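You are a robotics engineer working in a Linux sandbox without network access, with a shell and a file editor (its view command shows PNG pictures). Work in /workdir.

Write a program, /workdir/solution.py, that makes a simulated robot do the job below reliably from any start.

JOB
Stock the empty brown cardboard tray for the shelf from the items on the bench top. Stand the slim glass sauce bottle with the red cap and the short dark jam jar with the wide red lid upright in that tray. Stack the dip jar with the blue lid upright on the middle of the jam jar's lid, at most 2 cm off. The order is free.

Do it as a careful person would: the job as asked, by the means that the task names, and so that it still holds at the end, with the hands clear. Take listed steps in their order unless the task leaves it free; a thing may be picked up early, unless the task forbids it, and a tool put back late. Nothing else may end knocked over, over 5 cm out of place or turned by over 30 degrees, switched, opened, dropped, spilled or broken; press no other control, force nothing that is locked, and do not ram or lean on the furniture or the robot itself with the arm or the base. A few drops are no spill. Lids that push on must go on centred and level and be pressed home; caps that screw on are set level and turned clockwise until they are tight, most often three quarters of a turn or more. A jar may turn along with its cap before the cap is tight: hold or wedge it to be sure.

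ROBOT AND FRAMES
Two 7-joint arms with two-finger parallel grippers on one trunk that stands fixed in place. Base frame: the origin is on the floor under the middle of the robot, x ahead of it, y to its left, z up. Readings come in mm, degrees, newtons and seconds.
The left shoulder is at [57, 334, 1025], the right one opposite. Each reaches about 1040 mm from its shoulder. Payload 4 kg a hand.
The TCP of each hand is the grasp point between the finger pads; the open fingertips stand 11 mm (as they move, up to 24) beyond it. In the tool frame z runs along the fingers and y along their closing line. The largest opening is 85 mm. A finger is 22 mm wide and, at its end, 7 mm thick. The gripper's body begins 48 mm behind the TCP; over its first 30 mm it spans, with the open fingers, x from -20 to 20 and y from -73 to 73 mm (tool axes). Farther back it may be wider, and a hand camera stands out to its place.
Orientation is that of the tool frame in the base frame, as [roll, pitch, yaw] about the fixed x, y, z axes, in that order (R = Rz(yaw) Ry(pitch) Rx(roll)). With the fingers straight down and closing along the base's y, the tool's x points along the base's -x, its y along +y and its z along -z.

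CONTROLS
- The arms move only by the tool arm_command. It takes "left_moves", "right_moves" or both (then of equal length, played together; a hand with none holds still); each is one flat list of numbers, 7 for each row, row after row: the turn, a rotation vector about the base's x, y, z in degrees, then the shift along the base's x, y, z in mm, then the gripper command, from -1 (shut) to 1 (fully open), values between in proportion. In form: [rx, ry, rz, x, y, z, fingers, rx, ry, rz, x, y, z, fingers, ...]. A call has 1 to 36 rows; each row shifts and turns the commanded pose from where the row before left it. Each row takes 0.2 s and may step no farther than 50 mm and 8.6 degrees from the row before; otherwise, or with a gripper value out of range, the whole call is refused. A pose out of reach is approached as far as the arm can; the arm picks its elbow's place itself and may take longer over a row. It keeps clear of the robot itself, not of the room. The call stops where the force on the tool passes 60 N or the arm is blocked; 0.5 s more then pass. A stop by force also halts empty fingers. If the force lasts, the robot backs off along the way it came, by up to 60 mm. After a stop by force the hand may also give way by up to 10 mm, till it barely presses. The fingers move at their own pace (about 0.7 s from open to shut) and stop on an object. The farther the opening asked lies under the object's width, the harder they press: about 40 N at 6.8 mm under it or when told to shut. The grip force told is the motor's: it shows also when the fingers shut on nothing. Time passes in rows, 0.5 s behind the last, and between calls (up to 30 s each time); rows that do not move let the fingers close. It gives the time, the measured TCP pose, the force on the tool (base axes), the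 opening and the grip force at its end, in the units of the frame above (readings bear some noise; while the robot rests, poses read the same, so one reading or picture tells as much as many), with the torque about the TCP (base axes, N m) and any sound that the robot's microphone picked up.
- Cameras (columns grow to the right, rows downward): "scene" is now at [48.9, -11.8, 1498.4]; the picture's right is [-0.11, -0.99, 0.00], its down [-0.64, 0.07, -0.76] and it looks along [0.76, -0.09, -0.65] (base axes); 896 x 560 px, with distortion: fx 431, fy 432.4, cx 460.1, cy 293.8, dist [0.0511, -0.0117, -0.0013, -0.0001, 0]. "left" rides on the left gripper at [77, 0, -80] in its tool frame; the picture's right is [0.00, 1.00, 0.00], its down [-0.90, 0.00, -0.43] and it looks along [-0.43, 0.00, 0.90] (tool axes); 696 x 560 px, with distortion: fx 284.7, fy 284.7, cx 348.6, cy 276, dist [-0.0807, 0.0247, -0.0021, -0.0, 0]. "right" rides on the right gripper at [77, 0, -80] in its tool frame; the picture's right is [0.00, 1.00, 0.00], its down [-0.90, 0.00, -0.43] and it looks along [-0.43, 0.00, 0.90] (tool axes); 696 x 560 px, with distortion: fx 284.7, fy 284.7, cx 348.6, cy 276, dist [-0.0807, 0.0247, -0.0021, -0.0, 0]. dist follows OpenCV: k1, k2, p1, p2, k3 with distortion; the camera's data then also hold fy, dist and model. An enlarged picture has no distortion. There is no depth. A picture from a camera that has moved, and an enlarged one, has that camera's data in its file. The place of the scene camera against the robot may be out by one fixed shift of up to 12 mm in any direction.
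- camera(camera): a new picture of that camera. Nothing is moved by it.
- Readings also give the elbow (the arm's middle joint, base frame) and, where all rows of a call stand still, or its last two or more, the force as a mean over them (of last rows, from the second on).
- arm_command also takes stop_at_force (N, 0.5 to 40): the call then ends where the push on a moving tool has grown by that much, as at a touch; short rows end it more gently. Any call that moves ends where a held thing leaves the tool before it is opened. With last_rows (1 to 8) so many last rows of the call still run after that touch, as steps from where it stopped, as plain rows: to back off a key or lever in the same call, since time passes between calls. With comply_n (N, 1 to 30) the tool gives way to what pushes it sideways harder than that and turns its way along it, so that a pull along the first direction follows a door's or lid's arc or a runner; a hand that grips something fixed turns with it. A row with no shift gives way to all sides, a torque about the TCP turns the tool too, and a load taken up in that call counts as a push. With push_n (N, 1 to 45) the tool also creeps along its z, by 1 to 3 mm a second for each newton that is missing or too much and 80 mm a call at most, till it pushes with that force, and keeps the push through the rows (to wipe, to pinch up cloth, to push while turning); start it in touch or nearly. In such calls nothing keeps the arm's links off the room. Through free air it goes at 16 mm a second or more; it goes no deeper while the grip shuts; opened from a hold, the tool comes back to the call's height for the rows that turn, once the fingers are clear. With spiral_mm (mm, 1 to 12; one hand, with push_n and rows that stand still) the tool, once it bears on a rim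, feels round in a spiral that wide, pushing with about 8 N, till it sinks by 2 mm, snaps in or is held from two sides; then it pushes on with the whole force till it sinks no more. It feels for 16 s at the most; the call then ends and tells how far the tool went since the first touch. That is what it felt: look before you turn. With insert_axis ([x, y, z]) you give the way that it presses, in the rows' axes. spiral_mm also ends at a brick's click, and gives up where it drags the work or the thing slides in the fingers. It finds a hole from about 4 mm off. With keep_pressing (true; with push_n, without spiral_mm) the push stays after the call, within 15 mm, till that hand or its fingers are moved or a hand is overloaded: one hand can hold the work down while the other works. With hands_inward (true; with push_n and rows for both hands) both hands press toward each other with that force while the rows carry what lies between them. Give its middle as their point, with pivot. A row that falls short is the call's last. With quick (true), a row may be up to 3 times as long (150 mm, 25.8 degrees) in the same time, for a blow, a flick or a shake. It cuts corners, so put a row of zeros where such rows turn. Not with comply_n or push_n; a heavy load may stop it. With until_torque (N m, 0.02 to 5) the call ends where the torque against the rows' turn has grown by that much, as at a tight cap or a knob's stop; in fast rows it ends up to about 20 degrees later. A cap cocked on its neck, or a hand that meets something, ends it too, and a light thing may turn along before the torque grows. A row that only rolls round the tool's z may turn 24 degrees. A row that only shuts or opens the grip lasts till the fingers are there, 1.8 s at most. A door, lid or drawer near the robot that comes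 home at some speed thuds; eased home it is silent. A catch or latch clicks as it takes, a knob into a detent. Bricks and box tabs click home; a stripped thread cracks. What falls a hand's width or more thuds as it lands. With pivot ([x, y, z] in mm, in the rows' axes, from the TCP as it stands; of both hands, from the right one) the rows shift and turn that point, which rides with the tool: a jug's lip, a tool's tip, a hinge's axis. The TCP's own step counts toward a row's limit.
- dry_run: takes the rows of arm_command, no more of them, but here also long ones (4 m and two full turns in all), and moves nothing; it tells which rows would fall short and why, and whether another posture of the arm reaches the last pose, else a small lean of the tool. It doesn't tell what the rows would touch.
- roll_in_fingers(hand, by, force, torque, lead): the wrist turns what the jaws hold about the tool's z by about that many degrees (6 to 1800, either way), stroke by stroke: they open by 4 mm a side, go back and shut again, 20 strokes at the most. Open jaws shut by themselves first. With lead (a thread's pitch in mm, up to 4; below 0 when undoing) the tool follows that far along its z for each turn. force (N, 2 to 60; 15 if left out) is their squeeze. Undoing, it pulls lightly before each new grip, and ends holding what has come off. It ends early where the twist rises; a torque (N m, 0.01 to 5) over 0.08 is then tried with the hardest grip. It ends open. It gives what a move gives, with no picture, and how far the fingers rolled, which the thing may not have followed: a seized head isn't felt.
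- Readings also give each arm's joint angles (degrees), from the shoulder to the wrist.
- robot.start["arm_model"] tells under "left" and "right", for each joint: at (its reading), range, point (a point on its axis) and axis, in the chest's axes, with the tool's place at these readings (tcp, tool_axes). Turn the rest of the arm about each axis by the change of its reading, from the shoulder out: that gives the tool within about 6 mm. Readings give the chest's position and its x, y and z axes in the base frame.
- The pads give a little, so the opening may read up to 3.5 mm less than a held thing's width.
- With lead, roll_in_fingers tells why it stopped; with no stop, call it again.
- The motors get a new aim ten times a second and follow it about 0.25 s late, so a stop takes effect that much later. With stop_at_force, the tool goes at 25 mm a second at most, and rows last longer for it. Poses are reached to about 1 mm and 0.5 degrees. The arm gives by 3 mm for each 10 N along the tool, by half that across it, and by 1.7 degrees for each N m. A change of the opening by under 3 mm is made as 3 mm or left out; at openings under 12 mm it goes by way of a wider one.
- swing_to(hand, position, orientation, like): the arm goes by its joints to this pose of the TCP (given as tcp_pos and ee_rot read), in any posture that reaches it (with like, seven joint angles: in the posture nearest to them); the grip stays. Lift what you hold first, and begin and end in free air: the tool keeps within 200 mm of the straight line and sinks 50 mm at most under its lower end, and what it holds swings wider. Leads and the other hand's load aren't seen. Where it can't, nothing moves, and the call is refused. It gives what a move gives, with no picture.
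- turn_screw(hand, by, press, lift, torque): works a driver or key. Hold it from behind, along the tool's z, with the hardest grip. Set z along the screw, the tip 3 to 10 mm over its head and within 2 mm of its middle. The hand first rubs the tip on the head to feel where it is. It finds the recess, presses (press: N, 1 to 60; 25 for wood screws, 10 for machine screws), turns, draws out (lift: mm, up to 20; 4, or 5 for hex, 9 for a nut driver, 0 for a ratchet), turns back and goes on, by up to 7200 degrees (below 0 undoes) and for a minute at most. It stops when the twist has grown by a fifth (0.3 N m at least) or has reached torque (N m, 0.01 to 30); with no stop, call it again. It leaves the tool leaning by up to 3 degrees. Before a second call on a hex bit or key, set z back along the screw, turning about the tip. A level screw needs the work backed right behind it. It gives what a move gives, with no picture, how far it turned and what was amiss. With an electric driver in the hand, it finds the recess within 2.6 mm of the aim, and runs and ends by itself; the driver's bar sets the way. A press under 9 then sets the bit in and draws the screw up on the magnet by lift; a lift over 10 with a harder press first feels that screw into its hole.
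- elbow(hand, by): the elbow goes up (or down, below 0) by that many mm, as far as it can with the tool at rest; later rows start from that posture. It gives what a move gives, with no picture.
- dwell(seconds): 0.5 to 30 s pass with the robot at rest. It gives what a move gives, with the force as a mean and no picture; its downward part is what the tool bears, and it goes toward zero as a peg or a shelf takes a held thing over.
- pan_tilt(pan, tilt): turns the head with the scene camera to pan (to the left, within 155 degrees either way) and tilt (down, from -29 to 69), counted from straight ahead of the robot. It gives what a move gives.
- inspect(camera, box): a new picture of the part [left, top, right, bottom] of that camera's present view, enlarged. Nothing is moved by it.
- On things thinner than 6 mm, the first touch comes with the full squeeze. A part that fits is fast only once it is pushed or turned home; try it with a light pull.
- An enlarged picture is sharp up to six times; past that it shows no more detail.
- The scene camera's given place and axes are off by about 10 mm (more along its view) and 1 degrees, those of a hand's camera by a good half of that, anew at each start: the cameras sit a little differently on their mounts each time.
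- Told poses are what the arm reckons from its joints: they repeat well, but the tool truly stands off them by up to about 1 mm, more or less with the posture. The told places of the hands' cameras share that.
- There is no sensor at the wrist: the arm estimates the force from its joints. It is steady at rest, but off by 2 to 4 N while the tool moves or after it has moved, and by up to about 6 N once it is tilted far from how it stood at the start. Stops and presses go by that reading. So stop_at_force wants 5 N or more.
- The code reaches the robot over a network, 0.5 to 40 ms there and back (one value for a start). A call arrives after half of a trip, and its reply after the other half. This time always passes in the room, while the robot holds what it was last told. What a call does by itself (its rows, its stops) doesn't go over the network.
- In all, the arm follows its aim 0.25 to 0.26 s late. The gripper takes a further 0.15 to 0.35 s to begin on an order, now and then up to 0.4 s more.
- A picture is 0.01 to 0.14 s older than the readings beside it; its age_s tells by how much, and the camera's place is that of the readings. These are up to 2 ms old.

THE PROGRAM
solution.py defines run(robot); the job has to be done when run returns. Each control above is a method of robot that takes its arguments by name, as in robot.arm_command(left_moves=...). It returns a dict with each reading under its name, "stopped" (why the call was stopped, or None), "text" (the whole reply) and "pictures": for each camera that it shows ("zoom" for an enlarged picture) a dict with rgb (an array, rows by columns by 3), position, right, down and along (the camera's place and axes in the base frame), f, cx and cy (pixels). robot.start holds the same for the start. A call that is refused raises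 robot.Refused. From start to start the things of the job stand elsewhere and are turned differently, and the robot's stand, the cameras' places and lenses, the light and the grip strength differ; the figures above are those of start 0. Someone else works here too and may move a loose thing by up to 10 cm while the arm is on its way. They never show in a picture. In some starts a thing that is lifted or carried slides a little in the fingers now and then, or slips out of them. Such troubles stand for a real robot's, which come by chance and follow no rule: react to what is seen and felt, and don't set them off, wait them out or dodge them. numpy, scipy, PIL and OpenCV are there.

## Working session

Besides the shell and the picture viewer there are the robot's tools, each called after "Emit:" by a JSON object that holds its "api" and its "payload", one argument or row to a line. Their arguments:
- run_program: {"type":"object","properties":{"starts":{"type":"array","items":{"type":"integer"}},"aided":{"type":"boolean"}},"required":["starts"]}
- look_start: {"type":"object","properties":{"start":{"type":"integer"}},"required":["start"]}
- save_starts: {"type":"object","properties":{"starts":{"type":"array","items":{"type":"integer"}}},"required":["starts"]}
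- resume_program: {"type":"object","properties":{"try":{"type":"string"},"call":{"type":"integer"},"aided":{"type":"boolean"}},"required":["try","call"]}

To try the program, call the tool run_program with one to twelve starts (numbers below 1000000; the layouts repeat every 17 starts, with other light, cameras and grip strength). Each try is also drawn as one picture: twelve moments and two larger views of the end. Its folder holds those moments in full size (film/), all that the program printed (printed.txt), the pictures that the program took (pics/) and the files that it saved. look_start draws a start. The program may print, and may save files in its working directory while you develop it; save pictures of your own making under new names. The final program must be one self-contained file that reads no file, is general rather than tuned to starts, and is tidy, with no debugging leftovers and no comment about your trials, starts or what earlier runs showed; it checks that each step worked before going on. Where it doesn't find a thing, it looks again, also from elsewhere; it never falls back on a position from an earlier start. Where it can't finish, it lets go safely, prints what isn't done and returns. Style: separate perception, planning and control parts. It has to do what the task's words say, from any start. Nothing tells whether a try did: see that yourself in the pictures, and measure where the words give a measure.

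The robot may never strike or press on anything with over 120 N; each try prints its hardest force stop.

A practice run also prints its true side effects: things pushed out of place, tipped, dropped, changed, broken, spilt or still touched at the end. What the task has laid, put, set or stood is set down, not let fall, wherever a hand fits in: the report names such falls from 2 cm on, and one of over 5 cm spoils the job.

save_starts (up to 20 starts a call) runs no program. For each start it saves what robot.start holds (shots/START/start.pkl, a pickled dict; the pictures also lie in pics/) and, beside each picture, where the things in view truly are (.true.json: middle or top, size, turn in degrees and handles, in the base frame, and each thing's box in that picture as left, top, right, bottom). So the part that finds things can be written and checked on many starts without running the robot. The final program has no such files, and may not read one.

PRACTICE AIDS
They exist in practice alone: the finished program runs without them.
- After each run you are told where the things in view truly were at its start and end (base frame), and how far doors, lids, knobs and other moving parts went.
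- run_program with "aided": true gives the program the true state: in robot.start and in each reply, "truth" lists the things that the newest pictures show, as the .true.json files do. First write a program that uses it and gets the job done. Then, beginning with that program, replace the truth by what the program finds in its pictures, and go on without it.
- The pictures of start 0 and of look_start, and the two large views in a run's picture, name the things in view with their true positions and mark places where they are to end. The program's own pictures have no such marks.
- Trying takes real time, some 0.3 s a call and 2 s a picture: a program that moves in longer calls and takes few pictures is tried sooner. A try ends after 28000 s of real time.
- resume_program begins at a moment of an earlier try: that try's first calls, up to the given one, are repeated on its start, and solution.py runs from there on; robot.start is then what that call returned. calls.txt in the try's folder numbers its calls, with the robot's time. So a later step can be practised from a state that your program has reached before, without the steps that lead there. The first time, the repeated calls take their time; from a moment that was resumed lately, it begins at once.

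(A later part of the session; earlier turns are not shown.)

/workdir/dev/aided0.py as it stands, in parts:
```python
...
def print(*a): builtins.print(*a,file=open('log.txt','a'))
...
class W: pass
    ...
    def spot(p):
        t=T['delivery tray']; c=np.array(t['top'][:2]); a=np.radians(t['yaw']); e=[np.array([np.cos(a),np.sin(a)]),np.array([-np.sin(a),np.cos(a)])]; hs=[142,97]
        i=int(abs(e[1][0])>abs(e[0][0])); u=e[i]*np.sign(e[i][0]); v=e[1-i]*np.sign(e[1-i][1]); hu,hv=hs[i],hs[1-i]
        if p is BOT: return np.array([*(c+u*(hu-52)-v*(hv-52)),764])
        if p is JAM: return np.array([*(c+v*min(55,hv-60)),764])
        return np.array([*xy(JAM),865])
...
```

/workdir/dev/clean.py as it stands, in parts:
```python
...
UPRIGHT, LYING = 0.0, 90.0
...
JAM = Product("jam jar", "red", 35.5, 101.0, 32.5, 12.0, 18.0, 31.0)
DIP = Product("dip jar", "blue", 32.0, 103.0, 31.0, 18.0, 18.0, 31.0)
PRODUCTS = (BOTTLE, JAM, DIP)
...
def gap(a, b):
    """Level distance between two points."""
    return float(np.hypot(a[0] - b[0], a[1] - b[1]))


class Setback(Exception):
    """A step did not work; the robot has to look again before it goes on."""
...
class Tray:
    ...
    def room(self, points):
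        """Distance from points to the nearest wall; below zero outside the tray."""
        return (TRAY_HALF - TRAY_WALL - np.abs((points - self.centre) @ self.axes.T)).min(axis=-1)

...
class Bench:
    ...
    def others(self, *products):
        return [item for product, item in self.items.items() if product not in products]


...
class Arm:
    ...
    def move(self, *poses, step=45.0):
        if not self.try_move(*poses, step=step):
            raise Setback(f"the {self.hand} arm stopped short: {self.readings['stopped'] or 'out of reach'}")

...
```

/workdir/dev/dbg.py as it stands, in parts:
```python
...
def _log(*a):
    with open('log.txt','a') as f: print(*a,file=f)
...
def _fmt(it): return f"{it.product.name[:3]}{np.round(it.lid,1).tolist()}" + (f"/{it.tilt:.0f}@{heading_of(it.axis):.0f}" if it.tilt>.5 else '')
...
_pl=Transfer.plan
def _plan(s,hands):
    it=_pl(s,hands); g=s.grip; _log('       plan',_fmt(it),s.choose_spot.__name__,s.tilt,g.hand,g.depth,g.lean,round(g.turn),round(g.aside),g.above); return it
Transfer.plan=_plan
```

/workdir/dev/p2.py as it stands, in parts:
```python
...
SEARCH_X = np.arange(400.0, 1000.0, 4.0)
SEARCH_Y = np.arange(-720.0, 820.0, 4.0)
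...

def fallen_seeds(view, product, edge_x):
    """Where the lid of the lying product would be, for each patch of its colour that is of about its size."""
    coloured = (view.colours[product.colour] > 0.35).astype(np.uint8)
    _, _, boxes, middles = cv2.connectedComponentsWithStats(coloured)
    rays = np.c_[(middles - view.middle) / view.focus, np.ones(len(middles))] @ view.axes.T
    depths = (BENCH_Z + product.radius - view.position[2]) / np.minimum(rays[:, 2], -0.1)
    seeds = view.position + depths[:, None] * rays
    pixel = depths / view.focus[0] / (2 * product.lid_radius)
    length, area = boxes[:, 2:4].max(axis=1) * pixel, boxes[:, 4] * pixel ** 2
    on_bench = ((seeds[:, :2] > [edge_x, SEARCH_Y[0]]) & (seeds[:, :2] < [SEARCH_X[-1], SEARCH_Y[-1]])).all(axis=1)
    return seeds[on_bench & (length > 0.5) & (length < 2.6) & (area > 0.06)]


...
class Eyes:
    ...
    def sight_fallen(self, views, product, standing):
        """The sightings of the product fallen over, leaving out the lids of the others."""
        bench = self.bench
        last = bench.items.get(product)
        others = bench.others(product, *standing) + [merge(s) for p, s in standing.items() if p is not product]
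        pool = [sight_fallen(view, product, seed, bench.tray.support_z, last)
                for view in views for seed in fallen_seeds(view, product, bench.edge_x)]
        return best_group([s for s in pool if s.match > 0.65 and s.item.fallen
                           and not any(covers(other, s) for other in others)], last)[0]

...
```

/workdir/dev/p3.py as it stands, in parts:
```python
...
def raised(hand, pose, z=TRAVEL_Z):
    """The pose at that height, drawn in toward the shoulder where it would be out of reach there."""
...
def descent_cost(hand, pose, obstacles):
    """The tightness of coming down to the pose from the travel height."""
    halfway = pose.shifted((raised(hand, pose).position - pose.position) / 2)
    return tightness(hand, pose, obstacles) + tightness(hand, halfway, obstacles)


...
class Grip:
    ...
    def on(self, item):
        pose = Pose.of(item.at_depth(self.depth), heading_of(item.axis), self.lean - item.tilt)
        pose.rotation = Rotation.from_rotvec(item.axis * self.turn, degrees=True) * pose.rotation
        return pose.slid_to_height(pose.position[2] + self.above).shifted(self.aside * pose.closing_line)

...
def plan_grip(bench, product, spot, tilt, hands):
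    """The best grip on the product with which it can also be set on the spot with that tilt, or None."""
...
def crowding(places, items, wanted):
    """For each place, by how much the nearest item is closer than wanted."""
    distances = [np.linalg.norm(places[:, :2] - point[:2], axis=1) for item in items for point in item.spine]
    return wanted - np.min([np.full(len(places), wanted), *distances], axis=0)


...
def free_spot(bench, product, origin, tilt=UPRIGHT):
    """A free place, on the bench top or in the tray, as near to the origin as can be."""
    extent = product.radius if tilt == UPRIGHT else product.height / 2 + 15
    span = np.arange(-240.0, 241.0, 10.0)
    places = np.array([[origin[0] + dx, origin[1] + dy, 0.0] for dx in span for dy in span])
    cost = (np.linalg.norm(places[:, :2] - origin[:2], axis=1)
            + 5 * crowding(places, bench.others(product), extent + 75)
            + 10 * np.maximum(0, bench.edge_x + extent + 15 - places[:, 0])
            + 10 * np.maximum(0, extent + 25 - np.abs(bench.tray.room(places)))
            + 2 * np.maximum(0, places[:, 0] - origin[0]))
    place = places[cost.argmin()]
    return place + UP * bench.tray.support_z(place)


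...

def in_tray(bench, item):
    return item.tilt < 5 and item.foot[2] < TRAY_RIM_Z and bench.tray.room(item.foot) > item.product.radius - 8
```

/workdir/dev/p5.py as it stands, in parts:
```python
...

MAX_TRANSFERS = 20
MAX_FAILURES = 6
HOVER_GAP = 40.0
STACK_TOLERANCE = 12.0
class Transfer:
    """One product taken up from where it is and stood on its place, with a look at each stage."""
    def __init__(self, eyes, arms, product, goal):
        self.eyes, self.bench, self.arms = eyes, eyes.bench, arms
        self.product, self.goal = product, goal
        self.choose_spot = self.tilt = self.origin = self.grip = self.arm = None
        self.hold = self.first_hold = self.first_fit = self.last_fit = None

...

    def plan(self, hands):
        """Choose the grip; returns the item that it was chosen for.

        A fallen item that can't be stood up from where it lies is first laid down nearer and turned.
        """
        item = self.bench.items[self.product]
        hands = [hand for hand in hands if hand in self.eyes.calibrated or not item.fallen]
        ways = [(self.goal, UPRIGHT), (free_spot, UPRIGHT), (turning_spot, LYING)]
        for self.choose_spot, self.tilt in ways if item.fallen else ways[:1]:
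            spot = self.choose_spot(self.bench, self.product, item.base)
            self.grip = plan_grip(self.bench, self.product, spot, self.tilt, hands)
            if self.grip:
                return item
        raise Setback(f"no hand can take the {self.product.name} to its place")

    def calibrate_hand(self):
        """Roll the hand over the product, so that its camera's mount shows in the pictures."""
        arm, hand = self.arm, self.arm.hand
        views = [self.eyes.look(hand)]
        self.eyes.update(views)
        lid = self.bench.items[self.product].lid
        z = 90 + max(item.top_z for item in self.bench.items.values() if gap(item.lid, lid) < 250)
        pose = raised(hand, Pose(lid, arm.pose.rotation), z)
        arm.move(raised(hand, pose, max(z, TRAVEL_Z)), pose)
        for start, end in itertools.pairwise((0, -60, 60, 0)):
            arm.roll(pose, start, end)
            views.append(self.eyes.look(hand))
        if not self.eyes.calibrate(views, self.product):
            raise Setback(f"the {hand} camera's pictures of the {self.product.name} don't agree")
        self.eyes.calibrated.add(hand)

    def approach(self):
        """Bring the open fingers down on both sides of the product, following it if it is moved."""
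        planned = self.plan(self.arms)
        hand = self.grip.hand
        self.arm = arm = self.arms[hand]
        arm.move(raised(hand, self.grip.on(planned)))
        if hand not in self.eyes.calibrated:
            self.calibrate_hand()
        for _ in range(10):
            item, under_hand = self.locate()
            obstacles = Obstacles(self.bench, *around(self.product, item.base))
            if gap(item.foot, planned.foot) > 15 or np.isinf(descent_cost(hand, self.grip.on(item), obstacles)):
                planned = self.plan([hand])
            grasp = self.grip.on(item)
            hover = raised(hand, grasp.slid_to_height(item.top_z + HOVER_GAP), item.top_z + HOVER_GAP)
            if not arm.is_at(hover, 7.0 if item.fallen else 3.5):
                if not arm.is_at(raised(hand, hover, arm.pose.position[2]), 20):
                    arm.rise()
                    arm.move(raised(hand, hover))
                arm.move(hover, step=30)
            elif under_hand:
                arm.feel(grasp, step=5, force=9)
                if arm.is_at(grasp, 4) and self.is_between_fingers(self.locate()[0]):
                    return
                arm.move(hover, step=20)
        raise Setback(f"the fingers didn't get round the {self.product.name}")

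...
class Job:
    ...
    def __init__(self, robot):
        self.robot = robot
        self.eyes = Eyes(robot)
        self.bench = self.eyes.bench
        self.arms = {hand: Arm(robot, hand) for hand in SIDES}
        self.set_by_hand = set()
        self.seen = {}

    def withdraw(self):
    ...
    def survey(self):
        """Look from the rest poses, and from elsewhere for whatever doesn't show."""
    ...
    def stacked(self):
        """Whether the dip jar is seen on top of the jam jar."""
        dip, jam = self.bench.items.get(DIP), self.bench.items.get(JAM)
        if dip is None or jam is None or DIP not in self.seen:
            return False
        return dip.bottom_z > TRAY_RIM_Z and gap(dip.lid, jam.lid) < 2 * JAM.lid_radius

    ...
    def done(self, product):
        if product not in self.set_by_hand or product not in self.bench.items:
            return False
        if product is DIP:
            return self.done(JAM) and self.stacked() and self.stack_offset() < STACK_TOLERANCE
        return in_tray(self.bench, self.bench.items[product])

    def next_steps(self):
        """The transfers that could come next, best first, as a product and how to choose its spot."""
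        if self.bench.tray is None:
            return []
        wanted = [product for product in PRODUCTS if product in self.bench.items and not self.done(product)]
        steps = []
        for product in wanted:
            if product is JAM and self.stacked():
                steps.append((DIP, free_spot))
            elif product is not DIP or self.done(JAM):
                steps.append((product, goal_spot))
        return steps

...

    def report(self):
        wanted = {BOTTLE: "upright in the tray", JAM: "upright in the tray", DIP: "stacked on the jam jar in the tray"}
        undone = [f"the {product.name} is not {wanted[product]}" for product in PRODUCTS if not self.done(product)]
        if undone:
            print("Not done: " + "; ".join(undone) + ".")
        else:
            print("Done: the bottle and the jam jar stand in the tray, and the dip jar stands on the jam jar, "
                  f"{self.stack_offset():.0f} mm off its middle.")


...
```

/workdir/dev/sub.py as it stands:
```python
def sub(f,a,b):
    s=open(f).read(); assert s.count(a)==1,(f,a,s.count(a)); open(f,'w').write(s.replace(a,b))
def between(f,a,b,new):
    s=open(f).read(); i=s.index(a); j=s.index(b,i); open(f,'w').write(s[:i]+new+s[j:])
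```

View /workdir/runs/017_start142/film.png

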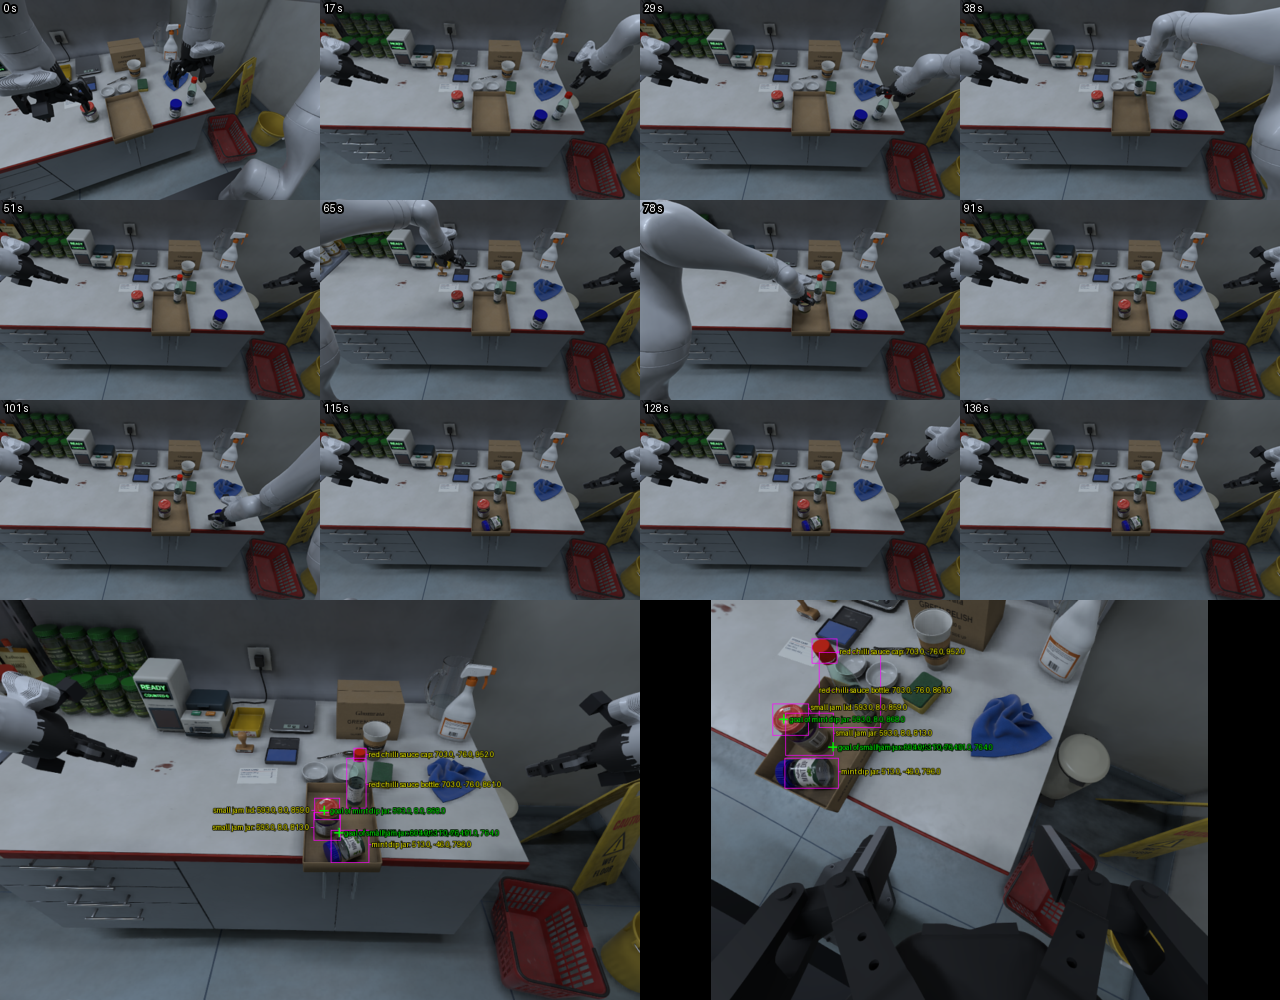

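```bash
cd /workdir/runs; grep -A28 FAULT 017_start144/log.txt | tail -15 | cut -c1-220; echo; grep -h -B1 "stopped in row" 0*/log.txt | grep -v "^--" | grep "left the tool" | grep -v SETBACK | cut -c1-100 | head -30
```

```text
 127.5 run.approach                 r [660, -66, 1040] w84.7 g0 F-0.7   B[727, -142, 861] D[685, -102, 796]/90 J[687, 2, 813] T[697, -45, 764]
 129.4 run.approach                 r [661, -66, 869] w84.7 g0 F-0.3   B[727, -142, 861] D[685, -102, 796]/90 J[687, 2, 813] T[697, -45, 764]
       see sau[725.4, -141.0, 951.5]s9 jam[686.1, 2.6, 859.0]r6l9 dip[665.6, -139.6, 796.0]/90@-118l8r8 ([697.0, -46.0], 81) 0.7s
SETBACK no hand can take the dip jar to its place
 132.9 rest.rise                    r [661, -66, 1040] w84.7 g0 F-0.5   B[727, -142, 861] D[685, -102, 796]/90 J[687, 2, 813] T[697, -45, 764]
 138.0 withdraw.rest                r [508, -419, 1088] w84.7 g0 F-1.4   B[727, -142, 861] D[685, -102, 796]/90 J[687, 2, 813] T[697, -45, 764]
       see sau[725.4, -141.0, 951.5]r8s9 jam[686.1, 2.6, 859.0]r9s9l9 dip[665.6, -139.6, 796.0]/90@-118s8l8r8 ([697.0, -45.0], 80) 1.1s
       cal True {'s': [7.8, 1.6, 9.0, 0.0, -1.2, 0.3], 'l': [4.0, 1.3, 0.4, -0.1, -0.1, -0.1], 'r': [-2.9, 1.4, 1.8, -0.1, 0.1, -0.5]}
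SETBACK no hand can take the dip jar to its place
       see sau[725.4, -141.0, 951.5]r8s9 jam[686.1, 2.6, 859.0]r9s9l9 dip[665.6, -139.6, 796.0]/90@-118s8l8r8 ([697.0, -45.0], 80) 1.1s
       cal True {'s': [7.5, 1.4, 8.8, 0.0, -1.2, 0.3], 'l': [4.0, 1.3, 0.4, -0.1, -0.1, -0.1], 'r': [-2.9, 1.5, 1.8, -0.1, 0.1, -0.6]}
SETBACK no hand can take the dip jar to its place
       see sau[725.4, -141.0, 951.5]r8s9 jam[686.1, 2.6, 859.0]r9s9l9 dip[665.6, -139.6, 796.0]/90@-118s8l8r8 ([697.0, -45.0], 81) 1.1s
       cal True {'s': [7.2, 1.2, 8.7, -0.0, -1.1, 0.3], 'l': [4.0, 1.3, 0.4, -0.1, -0.1, -0.1], 'r': [-2.8, 1.5, 1.8, -0.1, 0.1, -0.5]}
SETBACK no hand can take the dip jar to its place

  75.2 deliver.move.play            l [799, 238, 905] w19.7 g1 F-2.5 STOP stopped in row 1 (left han
  87.2 try_move.play.call           l [643, 82, 893] w50.3 g2 F-0.3 STOP stopped in row 3 (left hand
 108.9 run.deliver                  l [702, 175, 871] w12.7 g1 F-1.1 STOP stopped in row 3 (left han
 109.3 give_up.set_fingers          l [702, 175, 871] w0.0 g30 F-0.7 STOP stopped in row 1 (left han
 241.6 run.deliver                  l [751, 124, 892] w54.7 g2 F0.6 STOP stopped in row 3 (left hand
  76.3 run.deliver                  l [771, 155, 891] w17.7 g2 F-1.4 STOP stopped in row 5 (left han
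  74.7 run.deliver                  l [647, 255, 924] w0.0 g16 F0.2 STOP stopped in row 5 (left hand
 134.8 run.deliver                  r [544, -33, 917] w51.5 g1 F1.1 STOP stopped in row 4 (right han
```

View /workdir/runs/017_start144/film.png

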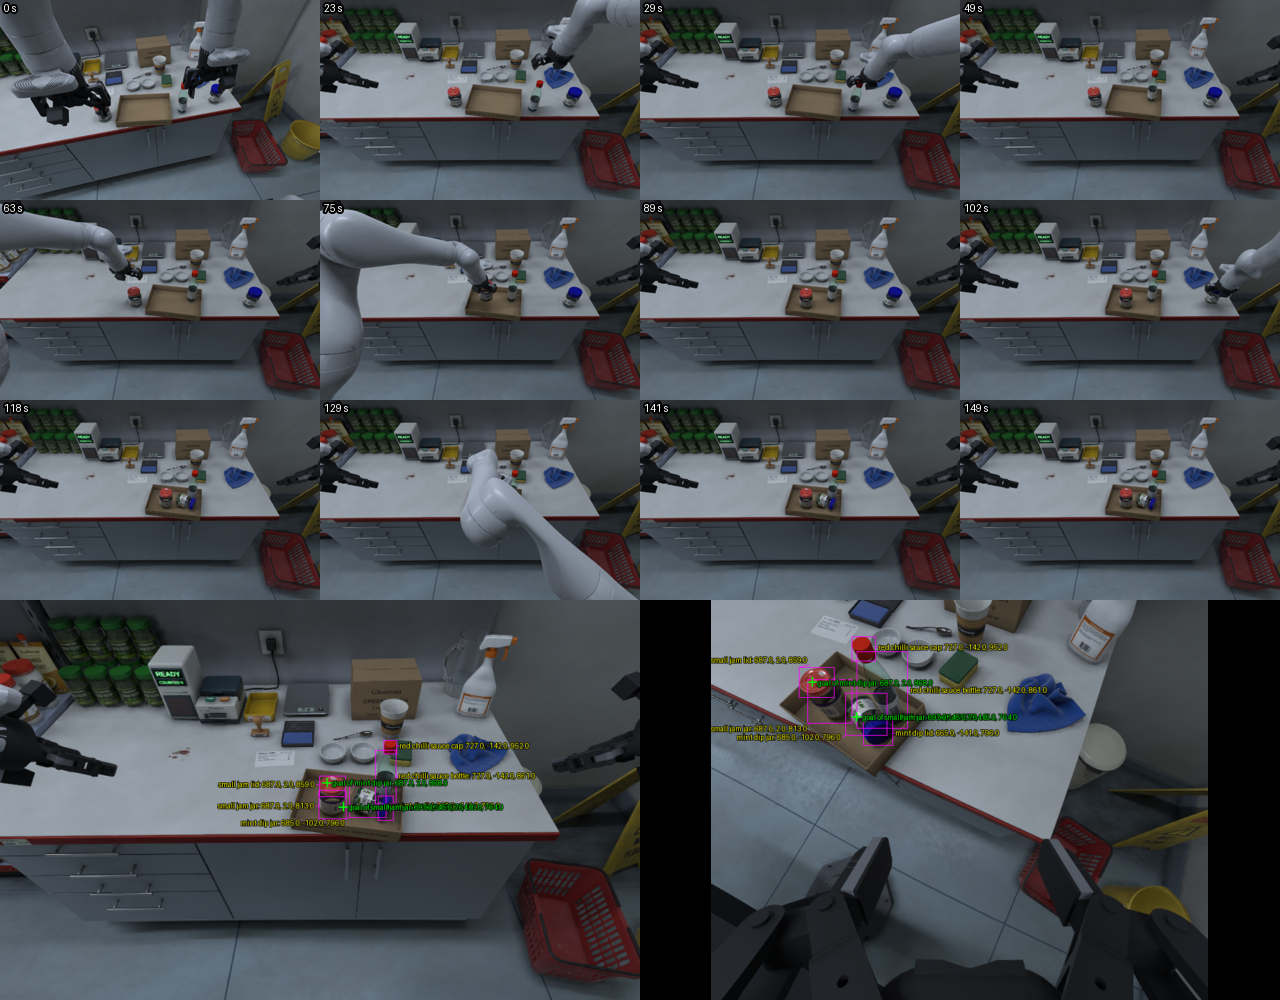

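```bash
cd /workdir/dev && python3 - <<'E'
from sub import *
sub('p2.py','def fallen_seeds(view, product, edge_x):','def fallen_seeds(view, product, bench):')
sub('p2.py','''    on_bench = ((seeds[:, :2] > [edge_x, SEARCH_Y[0]]) & (seeds[:, :2] < [SEARCH_X[-1], SEARCH_Y[-1]])).all(axis=1)
    return seeds[on_bench & (length > 0.5) & (length < 2.6) & (area > 0.06)]
''','''    near, far = [bench.edge_x, SEARCH_Y[0]], [SEARCH_X[-1], SEARCH_Y[-1]]
    on_bench = ((seeds[:, :2] > near) & (seeds[:, :2] < far)).all(axis=1) | (bench.tray.room(seeds) > 0)
    return seeds[on_bench & (length > 0.5) & (length < 2.6) & (area > 0.06)]
''')
sub('p2.py','fallen_seeds(view, product, bench.edge_x)]','fallen_seeds(view, product, bench)]')
sub('p3.py','''crowding(places, bench.others(product), extent + 75)''','''crowding(places, bench.others(product), extent + 115)''')
sub('p3.py','''def in_tray(bench, item):''','''def hemming_in(bench, product):
    """The highest standing product that leaves a hand little room at this one, or None."""
    near = [other for other in bench.others(product)
            if not other.fallen and crowding(bench.items[product].spine, [other], 115).any()]
    return max(near, key=lambda other: other.top_z).product if near else None


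def in_tray(bench, item):''')
between('p5.py','    def next_steps(self):','    def report(self):','''    def blocker(self, product):
        """What has to be moved aside before the product can be taken, or None."""
        if product is JAM and self.stacked():
            return DIP
        if self.bench.items[product].fallen and self.failures[product]:
            return hemming_in(self.bench, product)
        return None

    def next_steps(self):
        """The transfers that could come next, best first, as a product and how to choose its spot."""
        items, steps = self.bench.items, []
        wanted = [product for product in PRODUCTS if self.bench.tray and product in items and not self.done(product)]
        for product in sorted(wanted, key=lambda p: not items[p].fallen):
            if blocker := self.blocker(product):
                steps.append((blocker, free_spot))
            if product is DIP and not self.done(JAM):
                if items[DIP].fallen:
                    steps.append((DIP, free_spot))
            elif product is not JAM or not self.stacked():
                steps.append((product, goal_spot))
        return [step for step in steps if self.failures[step[0]] < MAX_FAILURES]

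    def run(self):
        self.robot.pan_tilt(pan=0, tilt=48)
        for _ in range(MAX_TRANSFERS):
            try:
                self.survey()
                steps = self.next_steps()
                if not steps:
                    return
                product, goal = min(steps, key=lambda step: self.failures[step[0]] // 2)
                self.set_by_hand.discard(product)
                self.failures[product] += 1
                Transfer(self.eyes, self.arms, product, goal).run()
                self.failures[product] -= 1
                self.set_by_hand.add(product)
            except Setback as setback:
                print(f"Looking again: {setback}.")
        self.survey()

''')
sub('p5.py','''        self.set_by_hand = set()
''','''        self.set_by_hand = set()
        self.failures = dict.fromkeys(PRODUCTS, 0)
''')
E
awk 'length>120' p?.py
```

```text
(no output)
```

```bash
cd /workdir/dev && python3 - <<'E'
from sub import *
between('p3.py','def hemming_in(','def in_tray(','''def hemming_in(bench, product):
    """The standing products that leave a hand little room at this one, the highest first."""
    near = [other for other in bench.others(product)
            if not other.fallen and crowding(bench.items[product].spine, [other], 115).any()]
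    return [other.product for other in sorted(near, key=lambda other: -other.top_z)]


''')
between('p5.py','    def blocker(self, product):','    def report(self):','''    def steps_toward(self, product):
        """What could be moved to get this product nearer to its place, and how to choose the spot, best first."""
        if product is JAM and self.stacked():
            return [(DIP, free_spot)]
        waiting = product is DIP and not self.done(JAM)
        if waiting and not self.bench.items[DIP].fallen:
            return []
        make_room = [(other, free_spot) for other in hemming_in(self.bench, product)]
        return [(product, free_spot if waiting else goal_spot), *make_room]

    def next_transfer(self):
        """The first useful transfer that a hand can do, or None; what has fallen comes first."""
        items = self.bench.items
        wanted = [product for product in PRODUCTS if self.bench.tray and product in items
                  and self.attempts[product] < MAX_ATTEMPTS and not self.done(product)]
        for product in sorted(wanted, key=lambda p: not items[p].fallen):
            for step in self.steps_toward(product):
                transfer = Transfer(self.eyes, self.arms, *step)
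                if transfer.plan(self.arms):
                    self.attempts[product] += 1
                    return transfer
        return None

    def run(self):
        self.robot.pan_tilt(pan=0, tilt=48)
        for _ in range(MAX_ROUNDS):
            try:
                self.survey()
                transfer = self.next_transfer()
                if transfer is None:
                    return
                self.set_by_hand.discard(transfer.product)
                transfer.run()
                self.set_by_hand.add(transfer.product)
            except Setback as setback:
                print(f"Looking again: {setback}.")
        self.survey()

''')
sub('p5.py','''        self.failures = dict.fromkeys(PRODUCTS, 0)
''','''        self.attempts = dict.fromkeys(PRODUCTS, 0)
''')
sub('p5.py','''MAX_TRANSFERS = 20
MAX_FAILURES = 6
''','''MAX_ROUNDS = 22
MAX_ATTEMPTS = 9
''')
between('p5.py','    def plan(self, hands):','    def calibrate_hand(self):','''    def plan(self, hands):
        """Choose the grip and where to set the product down; False where none of the hands can do it.

        A fallen item that can't be stood up from where it lies is first laid down nearer and turned.
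        """
        self.planned = item = self.bench.items[self.product]
        hands = [hand for hand in hands if hand in self.eyes.calibrated or not item.fallen]
        ways = [(self.goal, UPRIGHT), (free_spot, UPRIGHT), (turning_spot, LYING)]
        for self.choose_spot, self.tilt in ways if item.fallen else ways[:1]:
            spot = self.choose_spot(self.bench, self.product, item.base)
            self.grip = plan_grip(self.bench, self.product, spot, self.tilt, hands)
            if self.grip:
                return True
        return False

''')
sub('p5.py','''        planned = self.plan(self.arms)
        hand = self.grip.hand
        self.arm = arm = self.arms[hand]
        arm.move(raised(hand, self.grip.on(planned)))
''','''        hand = self.grip.hand
        self.arm = arm = self.arms[hand]
        arm.move(raised(hand, self.grip.on(self.planned)))
''')
sub('p5.py','''            if gap(item.foot, planned.foot) > 15 or np.isinf(descent_cost(hand, self.grip.on(item), obstacles)):
                planned = self.plan([hand])
''','''            blocked = np.isinf(descent_cost(hand, self.grip.on(item), obstacles))
            if (blocked or gap(item.foot, self.planned.foot) > 15) and not self.plan([hand]):
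                raise Setback(f"the {hand} hand can't take the {self.product.name} where it is now")
''')
sub('p5.py','''        self.choose_spot = self.tilt = self.origin = self.grip = self.arm = None
''','''        self.planned = self.grip = self.choose_spot = self.tilt = self.origin = self.arm = None
''')
between('dbg.py','def _plan(s,hands):','Transfer.plan=_plan','''def _plan(s,hands):
    t=_time.time(); ok=_pl(s,hands); g=s.grip
    _log('       plan',_fmt(s.planned),*((s.choose_spot.__name__,s.tilt,g.hand,g.depth,g.lean,round(g.turn),round(g.aside),g.above) if ok else ('NONE',)),f'{_time.time()-t:.1f}s'); return ok
''')
E
awk 'length>120' p?.py; ./build.sh x_fault.py; tail -1 x_fault.py
```

```text
1413 clean.py
_SHARE=(0.05,1.0); _EXTRA=0; _MAXF=1; _PROB={BOTTLE:.5,JAM:0,DIP:1}
```

Emit:
{"api": "run_program", "payload": {
  "starts": [142,144,152,153,154,155],
  "aided": true
}}

```text
start 142: the program ran to its end; ended at 153 s after 155 calls; force stops 0; side effects: none; picture: runs/018_start142/film.png
truly, at the start (base frame, mm): red chilli sauce bottle middle [585.0, -401.0, 857.0], turned 88.0 degrees; delivery tray top [604.0, -31.0, 764.0], turned 1.0 degrees; small jam jar middle [661.0, 156.0, 809.0], turned 148.0 degrees; mint dip jar middle [532.0, -283.0, 810.0], turned 9.0 degrees; small jam lid middle [661.0, 156.0, 855.0], turned 148.0 degrees; red chilli sauce cap middle [585.0, -401.0, 948.0], turned 88.0 degrees; mint dip lid middle [532.0, -283.0, 854.0], turned 9.0 degrees
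truly, at the end (base frame, mm): red chilli sauce bottle middle [703.0, -75.0, 861.0], turned 117.0 degrees; delivery tray top [604.0, -31.0, 764.0], turned 1.0 degrees; small jam jar middle [592.0, 3.0, 813.0], turned 132.0 degrees; mint dip jar middle [592.0, 0.0, 915.0], turned 120.0 degrees; small jam lid middle [592.0, 3.0, 859.0], turned 132.0 degrees; red chilli sauce cap middle [703.0, -75.0, 952.0], turned 117.0 degrees; mint dip lid middle [592.0, 0.0, 960.0], turned 120.0 degrees
truly, parts that move: relish carton front flap turns from 0 (shut) to 150 (open) degrees: -0 at the start, -0 to -0 on the way, -0 at the end; left stock cupboard door turns from 0 (shut) to 108 (open) degrees: 0 at the start, 0 to 0 on the way, 0 at the end; right stock cupboard door turns from 0 (shut) to 108 (open) degrees: 0 at the start, 0 to 0 on the way, 0 at the end
Looking again: the right arm stopped short: the held thing left the tool.
Done: the bottle and the jam jar stand in the tray, and the dip jar stands on the jam jar, 3 mm off its middle.

start 144: the program ran to its end; ended at 145 s after 155 calls; force stops 0; side effects: none; picture: runs/018_start144/film.png
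truly, at the start (base frame, mm): red chilli sauce bottle middle [652.0, -248.0, 857.0], turned 105.0 degrees; delivery tray top [697.0, -45.0, 764.0], turned -100.0 degrees; small jam jar middle [703.0, 173.0, 809.0], turned 92.0 degrees; mint dip jar middle [690.0, -455.0, 810.0], turned -98.0 degrees; small jam lid middle [703.0, 173.0, 855.0], turned 92.0 degrees; red chilli sauce cap middle [652.0, -248.0, 948.0], turned 105.0 degrees
truly, at the end (base frame, mm): red chilli sauce bottle middle [728.0, -140.0, 861.0], turned 114.0 degrees; delivery tray top [697.0, -45.0, 764.0], turned -100.0 degrees; small jam jar middle [693.0, 7.0, 813.0], turned 78.0 degrees; mint dip jar middle [692.0, 8.0, 915.0], turned -47.0 degrees; small jam lid middle [693.0, 7.0, 859.0], turned 78.0 degrees; red chilli sauce cap middle [728.0, -140.0, 952.0], turned 114.0 degrees
truly, parts that move: left stock cupboard door turns from 0 (shut) to 108 (open) degrees: 0 at the start, 0 to 0 on the way, 0 at the end; right stock cupboard door turns from 0 (shut) to 108 (open) degrees: 0 at the start, 0 to 0 on the way, 0 at the end
Looking again: the right arm stopped short: the held thing left the tool.
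Done: the bottle and the jam jar stand in the tray, and the dip jar stands on the jam jar, 1 mm off its middle.

start 152: the program ran to its end; ended at 149 s after 163 calls; force stops 0; side effects: none; picture: runs/018_start152/film.png
truly, at the start (base frame, mm): red chilli sauce bottle middle [622.0, -189.0, 857.0], turned -55.0 degrees; delivery tray top [650.0, 50.0, 764.0], turned -90.0 degrees; small jam jar middle [570.0, 287.0, 809.0], turned -32.0 degrees; mint dip jar middle [564.0, -301.0, 810.0], turned -44.0 degrees; small jam lid middle [570.0, 287.0, 855.0], turned -32.0 degrees; red chilli sauce cap middle [622.0, -189.0, 948.0], turned -55.0 degrees; mint dip lid middle [564.0, -301.0, 854.0], turned -44.0 degrees
truly, at the end (base frame, mm): red chilli sauce bottle middle [695.0, -39.0, 861.0], turned -44.0 degrees; delivery tray top [650.0, 50.0, 764.0], turned -90.0 degrees; small jam jar middle [632.0, 96.0, 813.0], turned -48.0 degrees; mint dip jar middle [631.0, 97.0, 915.0], turned -13.0 degrees; small jam lid middle [632.0, 96.0, 859.0], turned -48.0 degrees; mint dip lid middle [631.0, 97.0, 960.0], turned -13.0 degrees; red chilli sauce cap middle [695.0, -39.0, 952.0], turned -44.0 degrees; microfibre cloth middle [829.0, -399.0, 773.0], its own corners [[839.0, -330.0, 763.0], [908.0, -426.0, 774.0], [835.0, -513.0, 778.0], [715.0, -352.0, 763.0]], 56% lying open
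truly, parts that move: relish carton front flap turns from 0 (shut) to 150 (open) degrees: -0 at the start, -0 to -0 on the way, -0 at the end; left stock cupboard door turns from 0 (shut) to 108 (open) degrees: 0 at the start, 0 to 0 on the way, 0 at the end; right stock cupboard door turns from 0 (shut) to 108 (open) degrees: 0 at the start, 0 to 0 on the way, 0 at the end
Looking again: the right arm stopped short: the held thing left the tool.
Done: the bottle and the jam jar stand in the tray, and the dip jar stands on the jam jar, 2 mm off its middle.

start 153: the program ran to its end; ended at 141 s after 162 calls; force stops 0; side effects: sauce red was dropped, not set down; red chilli sauce bottle was let fall 5 cm into its place; picture: runs/018_start153/film.png
truly, at the start (base frame, mm): red chilli sauce bottle middle [553.0, -138.0, 857.0], turned 137.0 degrees; delivery tray top [602.0, 68.0, 764.0], turned -85.0 degrees; small jam jar middle [654.0, 337.0, 809.0], turned 147.0 degrees; mint dip jar middle [713.0, -261.0, 810.0], turned 117.0 degrees; small jam lid middle [654.0, 337.0, 855.0], turned 147.0 degrees; red chilli sauce cap middle [553.0, -138.0, 948.0], turned 137.0 degrees; mint dip lid middle [713.0, -261.0, 854.0], turned 117.0 degrees; cardboard delivery tray middle [602.0, 68.0, 782.0], turned -85.0 degrees
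truly, at the end (base frame, mm): red chilli sauce bottle middle [656.0, -21.0, 861.0], turned 143.0 degrees; delivery tray top [602.0, 68.0, 764.0], turned -85.0 degrees; small jam jar middle [582.0, 114.0, 813.0], turned 117.0 degrees; mint dip jar middle [582.0, 115.0, 915.0], turned 162.0 degrees; small jam lid middle [582.0, 114.0, 859.0], turned 117.0 degrees; mint dip lid middle [582.0, 115.0, 960.0], turned 162.0 degrees; red chilli sauce cap middle [656.0, -21.0, 952.0], turned 143.0 degrees
truly, parts that move: relish carton front flap turns from 0 (shut) to 150 (open) degrees: -0 at the start, -0 to -0 on the way, -0 at the end; clear key slides from 0 (shut) to 3 (open) mm: -0 at the start, -0 to -0 on the way, -0 at the end; power switch slides from 0 (shut) to 10 (open) mm: 10 at the start, 10 to 10 on the way, 10 at the end; print key slides from 0 (shut) to 3 (open) mm: -0 at the start, -0 to -0 on the way, -0 at the end; left stock cupboard door turns from 0 (shut) to 108 (open) degrees: 0 at the start, 0 to 0 on the way, 0 at the end; spray bottle trigger turns from 0 (shut) to 20 (open) degrees: -0 at the start, -0 to -0 on the way, -0 at the end
Looking again: the right arm stopped short: the held thing left the tool.
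Done: the bottle and the jam jar stand in the tray, and the dip jar stands on the jam jar, 1 mm off its middle.

start 154: the program ran to its end; ended at 335 s after 365 calls; force stops 0; side effects: none; picture: runs/018_start154/film.png
truly, at the start (base frame, mm): red chilli sauce bottle middle [769.0, -216.0, 857.0], turned -73.0 degrees; delivery tray top [709.0, 64.0, 764.0], turned -89.0 degrees; small jam jar middle [683.0, 387.0, 809.0], turned -162.0 degrees; mint dip jar middle [629.0, -320.0, 810.0], turned 105.0 degrees; small jam lid middle [683.0, 387.0, 855.0], turned -162.0 degrees; cardboard delivery tray middle [709.0, 64.0, 782.0], turned -89.0 degrees
truly, at the end (base frame, mm): red chilli sauce bottle middle [758.0, -27.0, 861.0], turned -59.0 degrees; delivery tray top [709.0, 64.0, 764.0], turned -89.0 degrees; small jam jar middle [745.0, 144.0, 813.0], turned 96.0 degrees; mint dip jar middle [746.0, 145.0, 915.0], turned 8.0 degrees; small jam lid middle [745.0, 144.0, 859.0], turned 96.0 degrees; mint dip lid middle [746.0, 145.0, 960.0], turned 8.0 degrees
truly, parts that move: relish carton front flap turns from 0 (shut) to 150 (open) degrees: -0 at the start, -0 to -0 on the way, -0 at the end; spray bottle trigger turns from 0 (shut) to 20 (open) degrees: -0 at the start, -0 to -0 on the way, -0 at the end; relish carton right flap turns from 0 (shut) to 150 (open) degrees: -0 at the start, -0 to -0 on the way, -0 at the end; power switch slides from 0 (shut) to 10 (open) mm: 10 at the start, 10 to 10 on the way, 10 at the end; clear key slides from 0 (shut) to 3 (open) mm: -0 at the start, -0 to -0 on the way, -0 at the end; print key slides from 0 (shut) to 3 (open) mm: -0 at the start, -0 to -0 on the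 way, -0 at the end; left stock cupboard door turns from 0 (shut) to 108 (open) degrees: 0 at the start, 0 to 0 on the way, 0 at the end; right stock cupboard door turns from 0 (shut) to 108 (open) degrees: 0 at the start, 0 to 0 on the way, 0 at the end
Looking again: the right arm stopped short: the held thing left the tool.
Looking again: the dip jar couldn't be set down on its place.
Done: the bottle and the jam jar stand in the tray, and the dip jar stands on the jam jar, 0 mm off its middle.

start 155: the program ran to its end; ended at 160 s after 174 calls; force stops 0; side effects: none; picture: runs/018_start155/film.png
truly, at the start (base frame, mm): red chilli sauce bottle middle [706.0, -438.0, 857.0], turned 64.0 degrees; delivery tray top [659.0, 111.0, 764.0], turned 0.0 degrees; small jam jar middle [705.0, 325.0, 809.0], turned -15.0 degrees; mint dip jar middle [590.0, -270.0, 810.0], turned -33.0 degrees; small jam lid middle [705.0, 325.0, 855.0], turned -15.0 degrees; cardboard delivery tray middle [659.0, 111.0, 782.0], turned 0.0 degrees; red chilli sauce cap middle [706.0, -438.0, 948.0], turned 64.0 degrees
truly, at the end (base frame, mm): red chilli sauce bottle middle [751.0, 69.0, 861.0], turned 104.0 degrees; delivery tray top [659.0, 111.0, 764.0], turned 0.0 degrees; small jam jar middle [637.0, 145.0, 813.0], turned -33.0 degrees; mint dip jar middle [639.0, 148.0, 915.0], turned -5.0 degrees; small jam lid middle [637.0, 145.0, 859.0], turned -33.0 degrees; mint dip lid middle [639.0, 148.0, 960.0], turned -5.0 degrees; red chilli sauce cap middle [751.0, 69.0, 952.0], turned 104.0 degrees
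truly, parts that move: spray bottle trigger turns from 0 (shut) to 20 (open) degrees: -0 at the start, -0 to -0 on the way, -0 at the end; relish carton front flap turns from 0 (shut) to 150 (open) degrees: -0 at the start, -0 to -0 on the way, -0 at the end; clear key slides from 0 (shut) to 3 (open) mm: -0 at the start, -0 to -0 on the way, -0 at the end; power switch slides from 0 (shut) to 10 (open) mm: 10 at the start, 10 to 10 on the way, 10 at the end; print key slides from 0 (shut) to 3 (open) mm: -0 at the start, -0 to -0 on the way, -0 at the end; left stock cupboard door turns from 0 (shut) to 108 (open) degrees: 0 at the start, 0 to 0 on the way, 0 at the end; right stock cupboard door turns from 0 (shut) to 108 (open) degrees: 0 at the start, 0 to 0 on the way, 0 at the end
Looking again: the right arm stopped short: the held thing left the tool.
Done: the bottle and the jam jar stand in the tray, and the dip jar stands on the jam jar, 2 mm off its middle.
```

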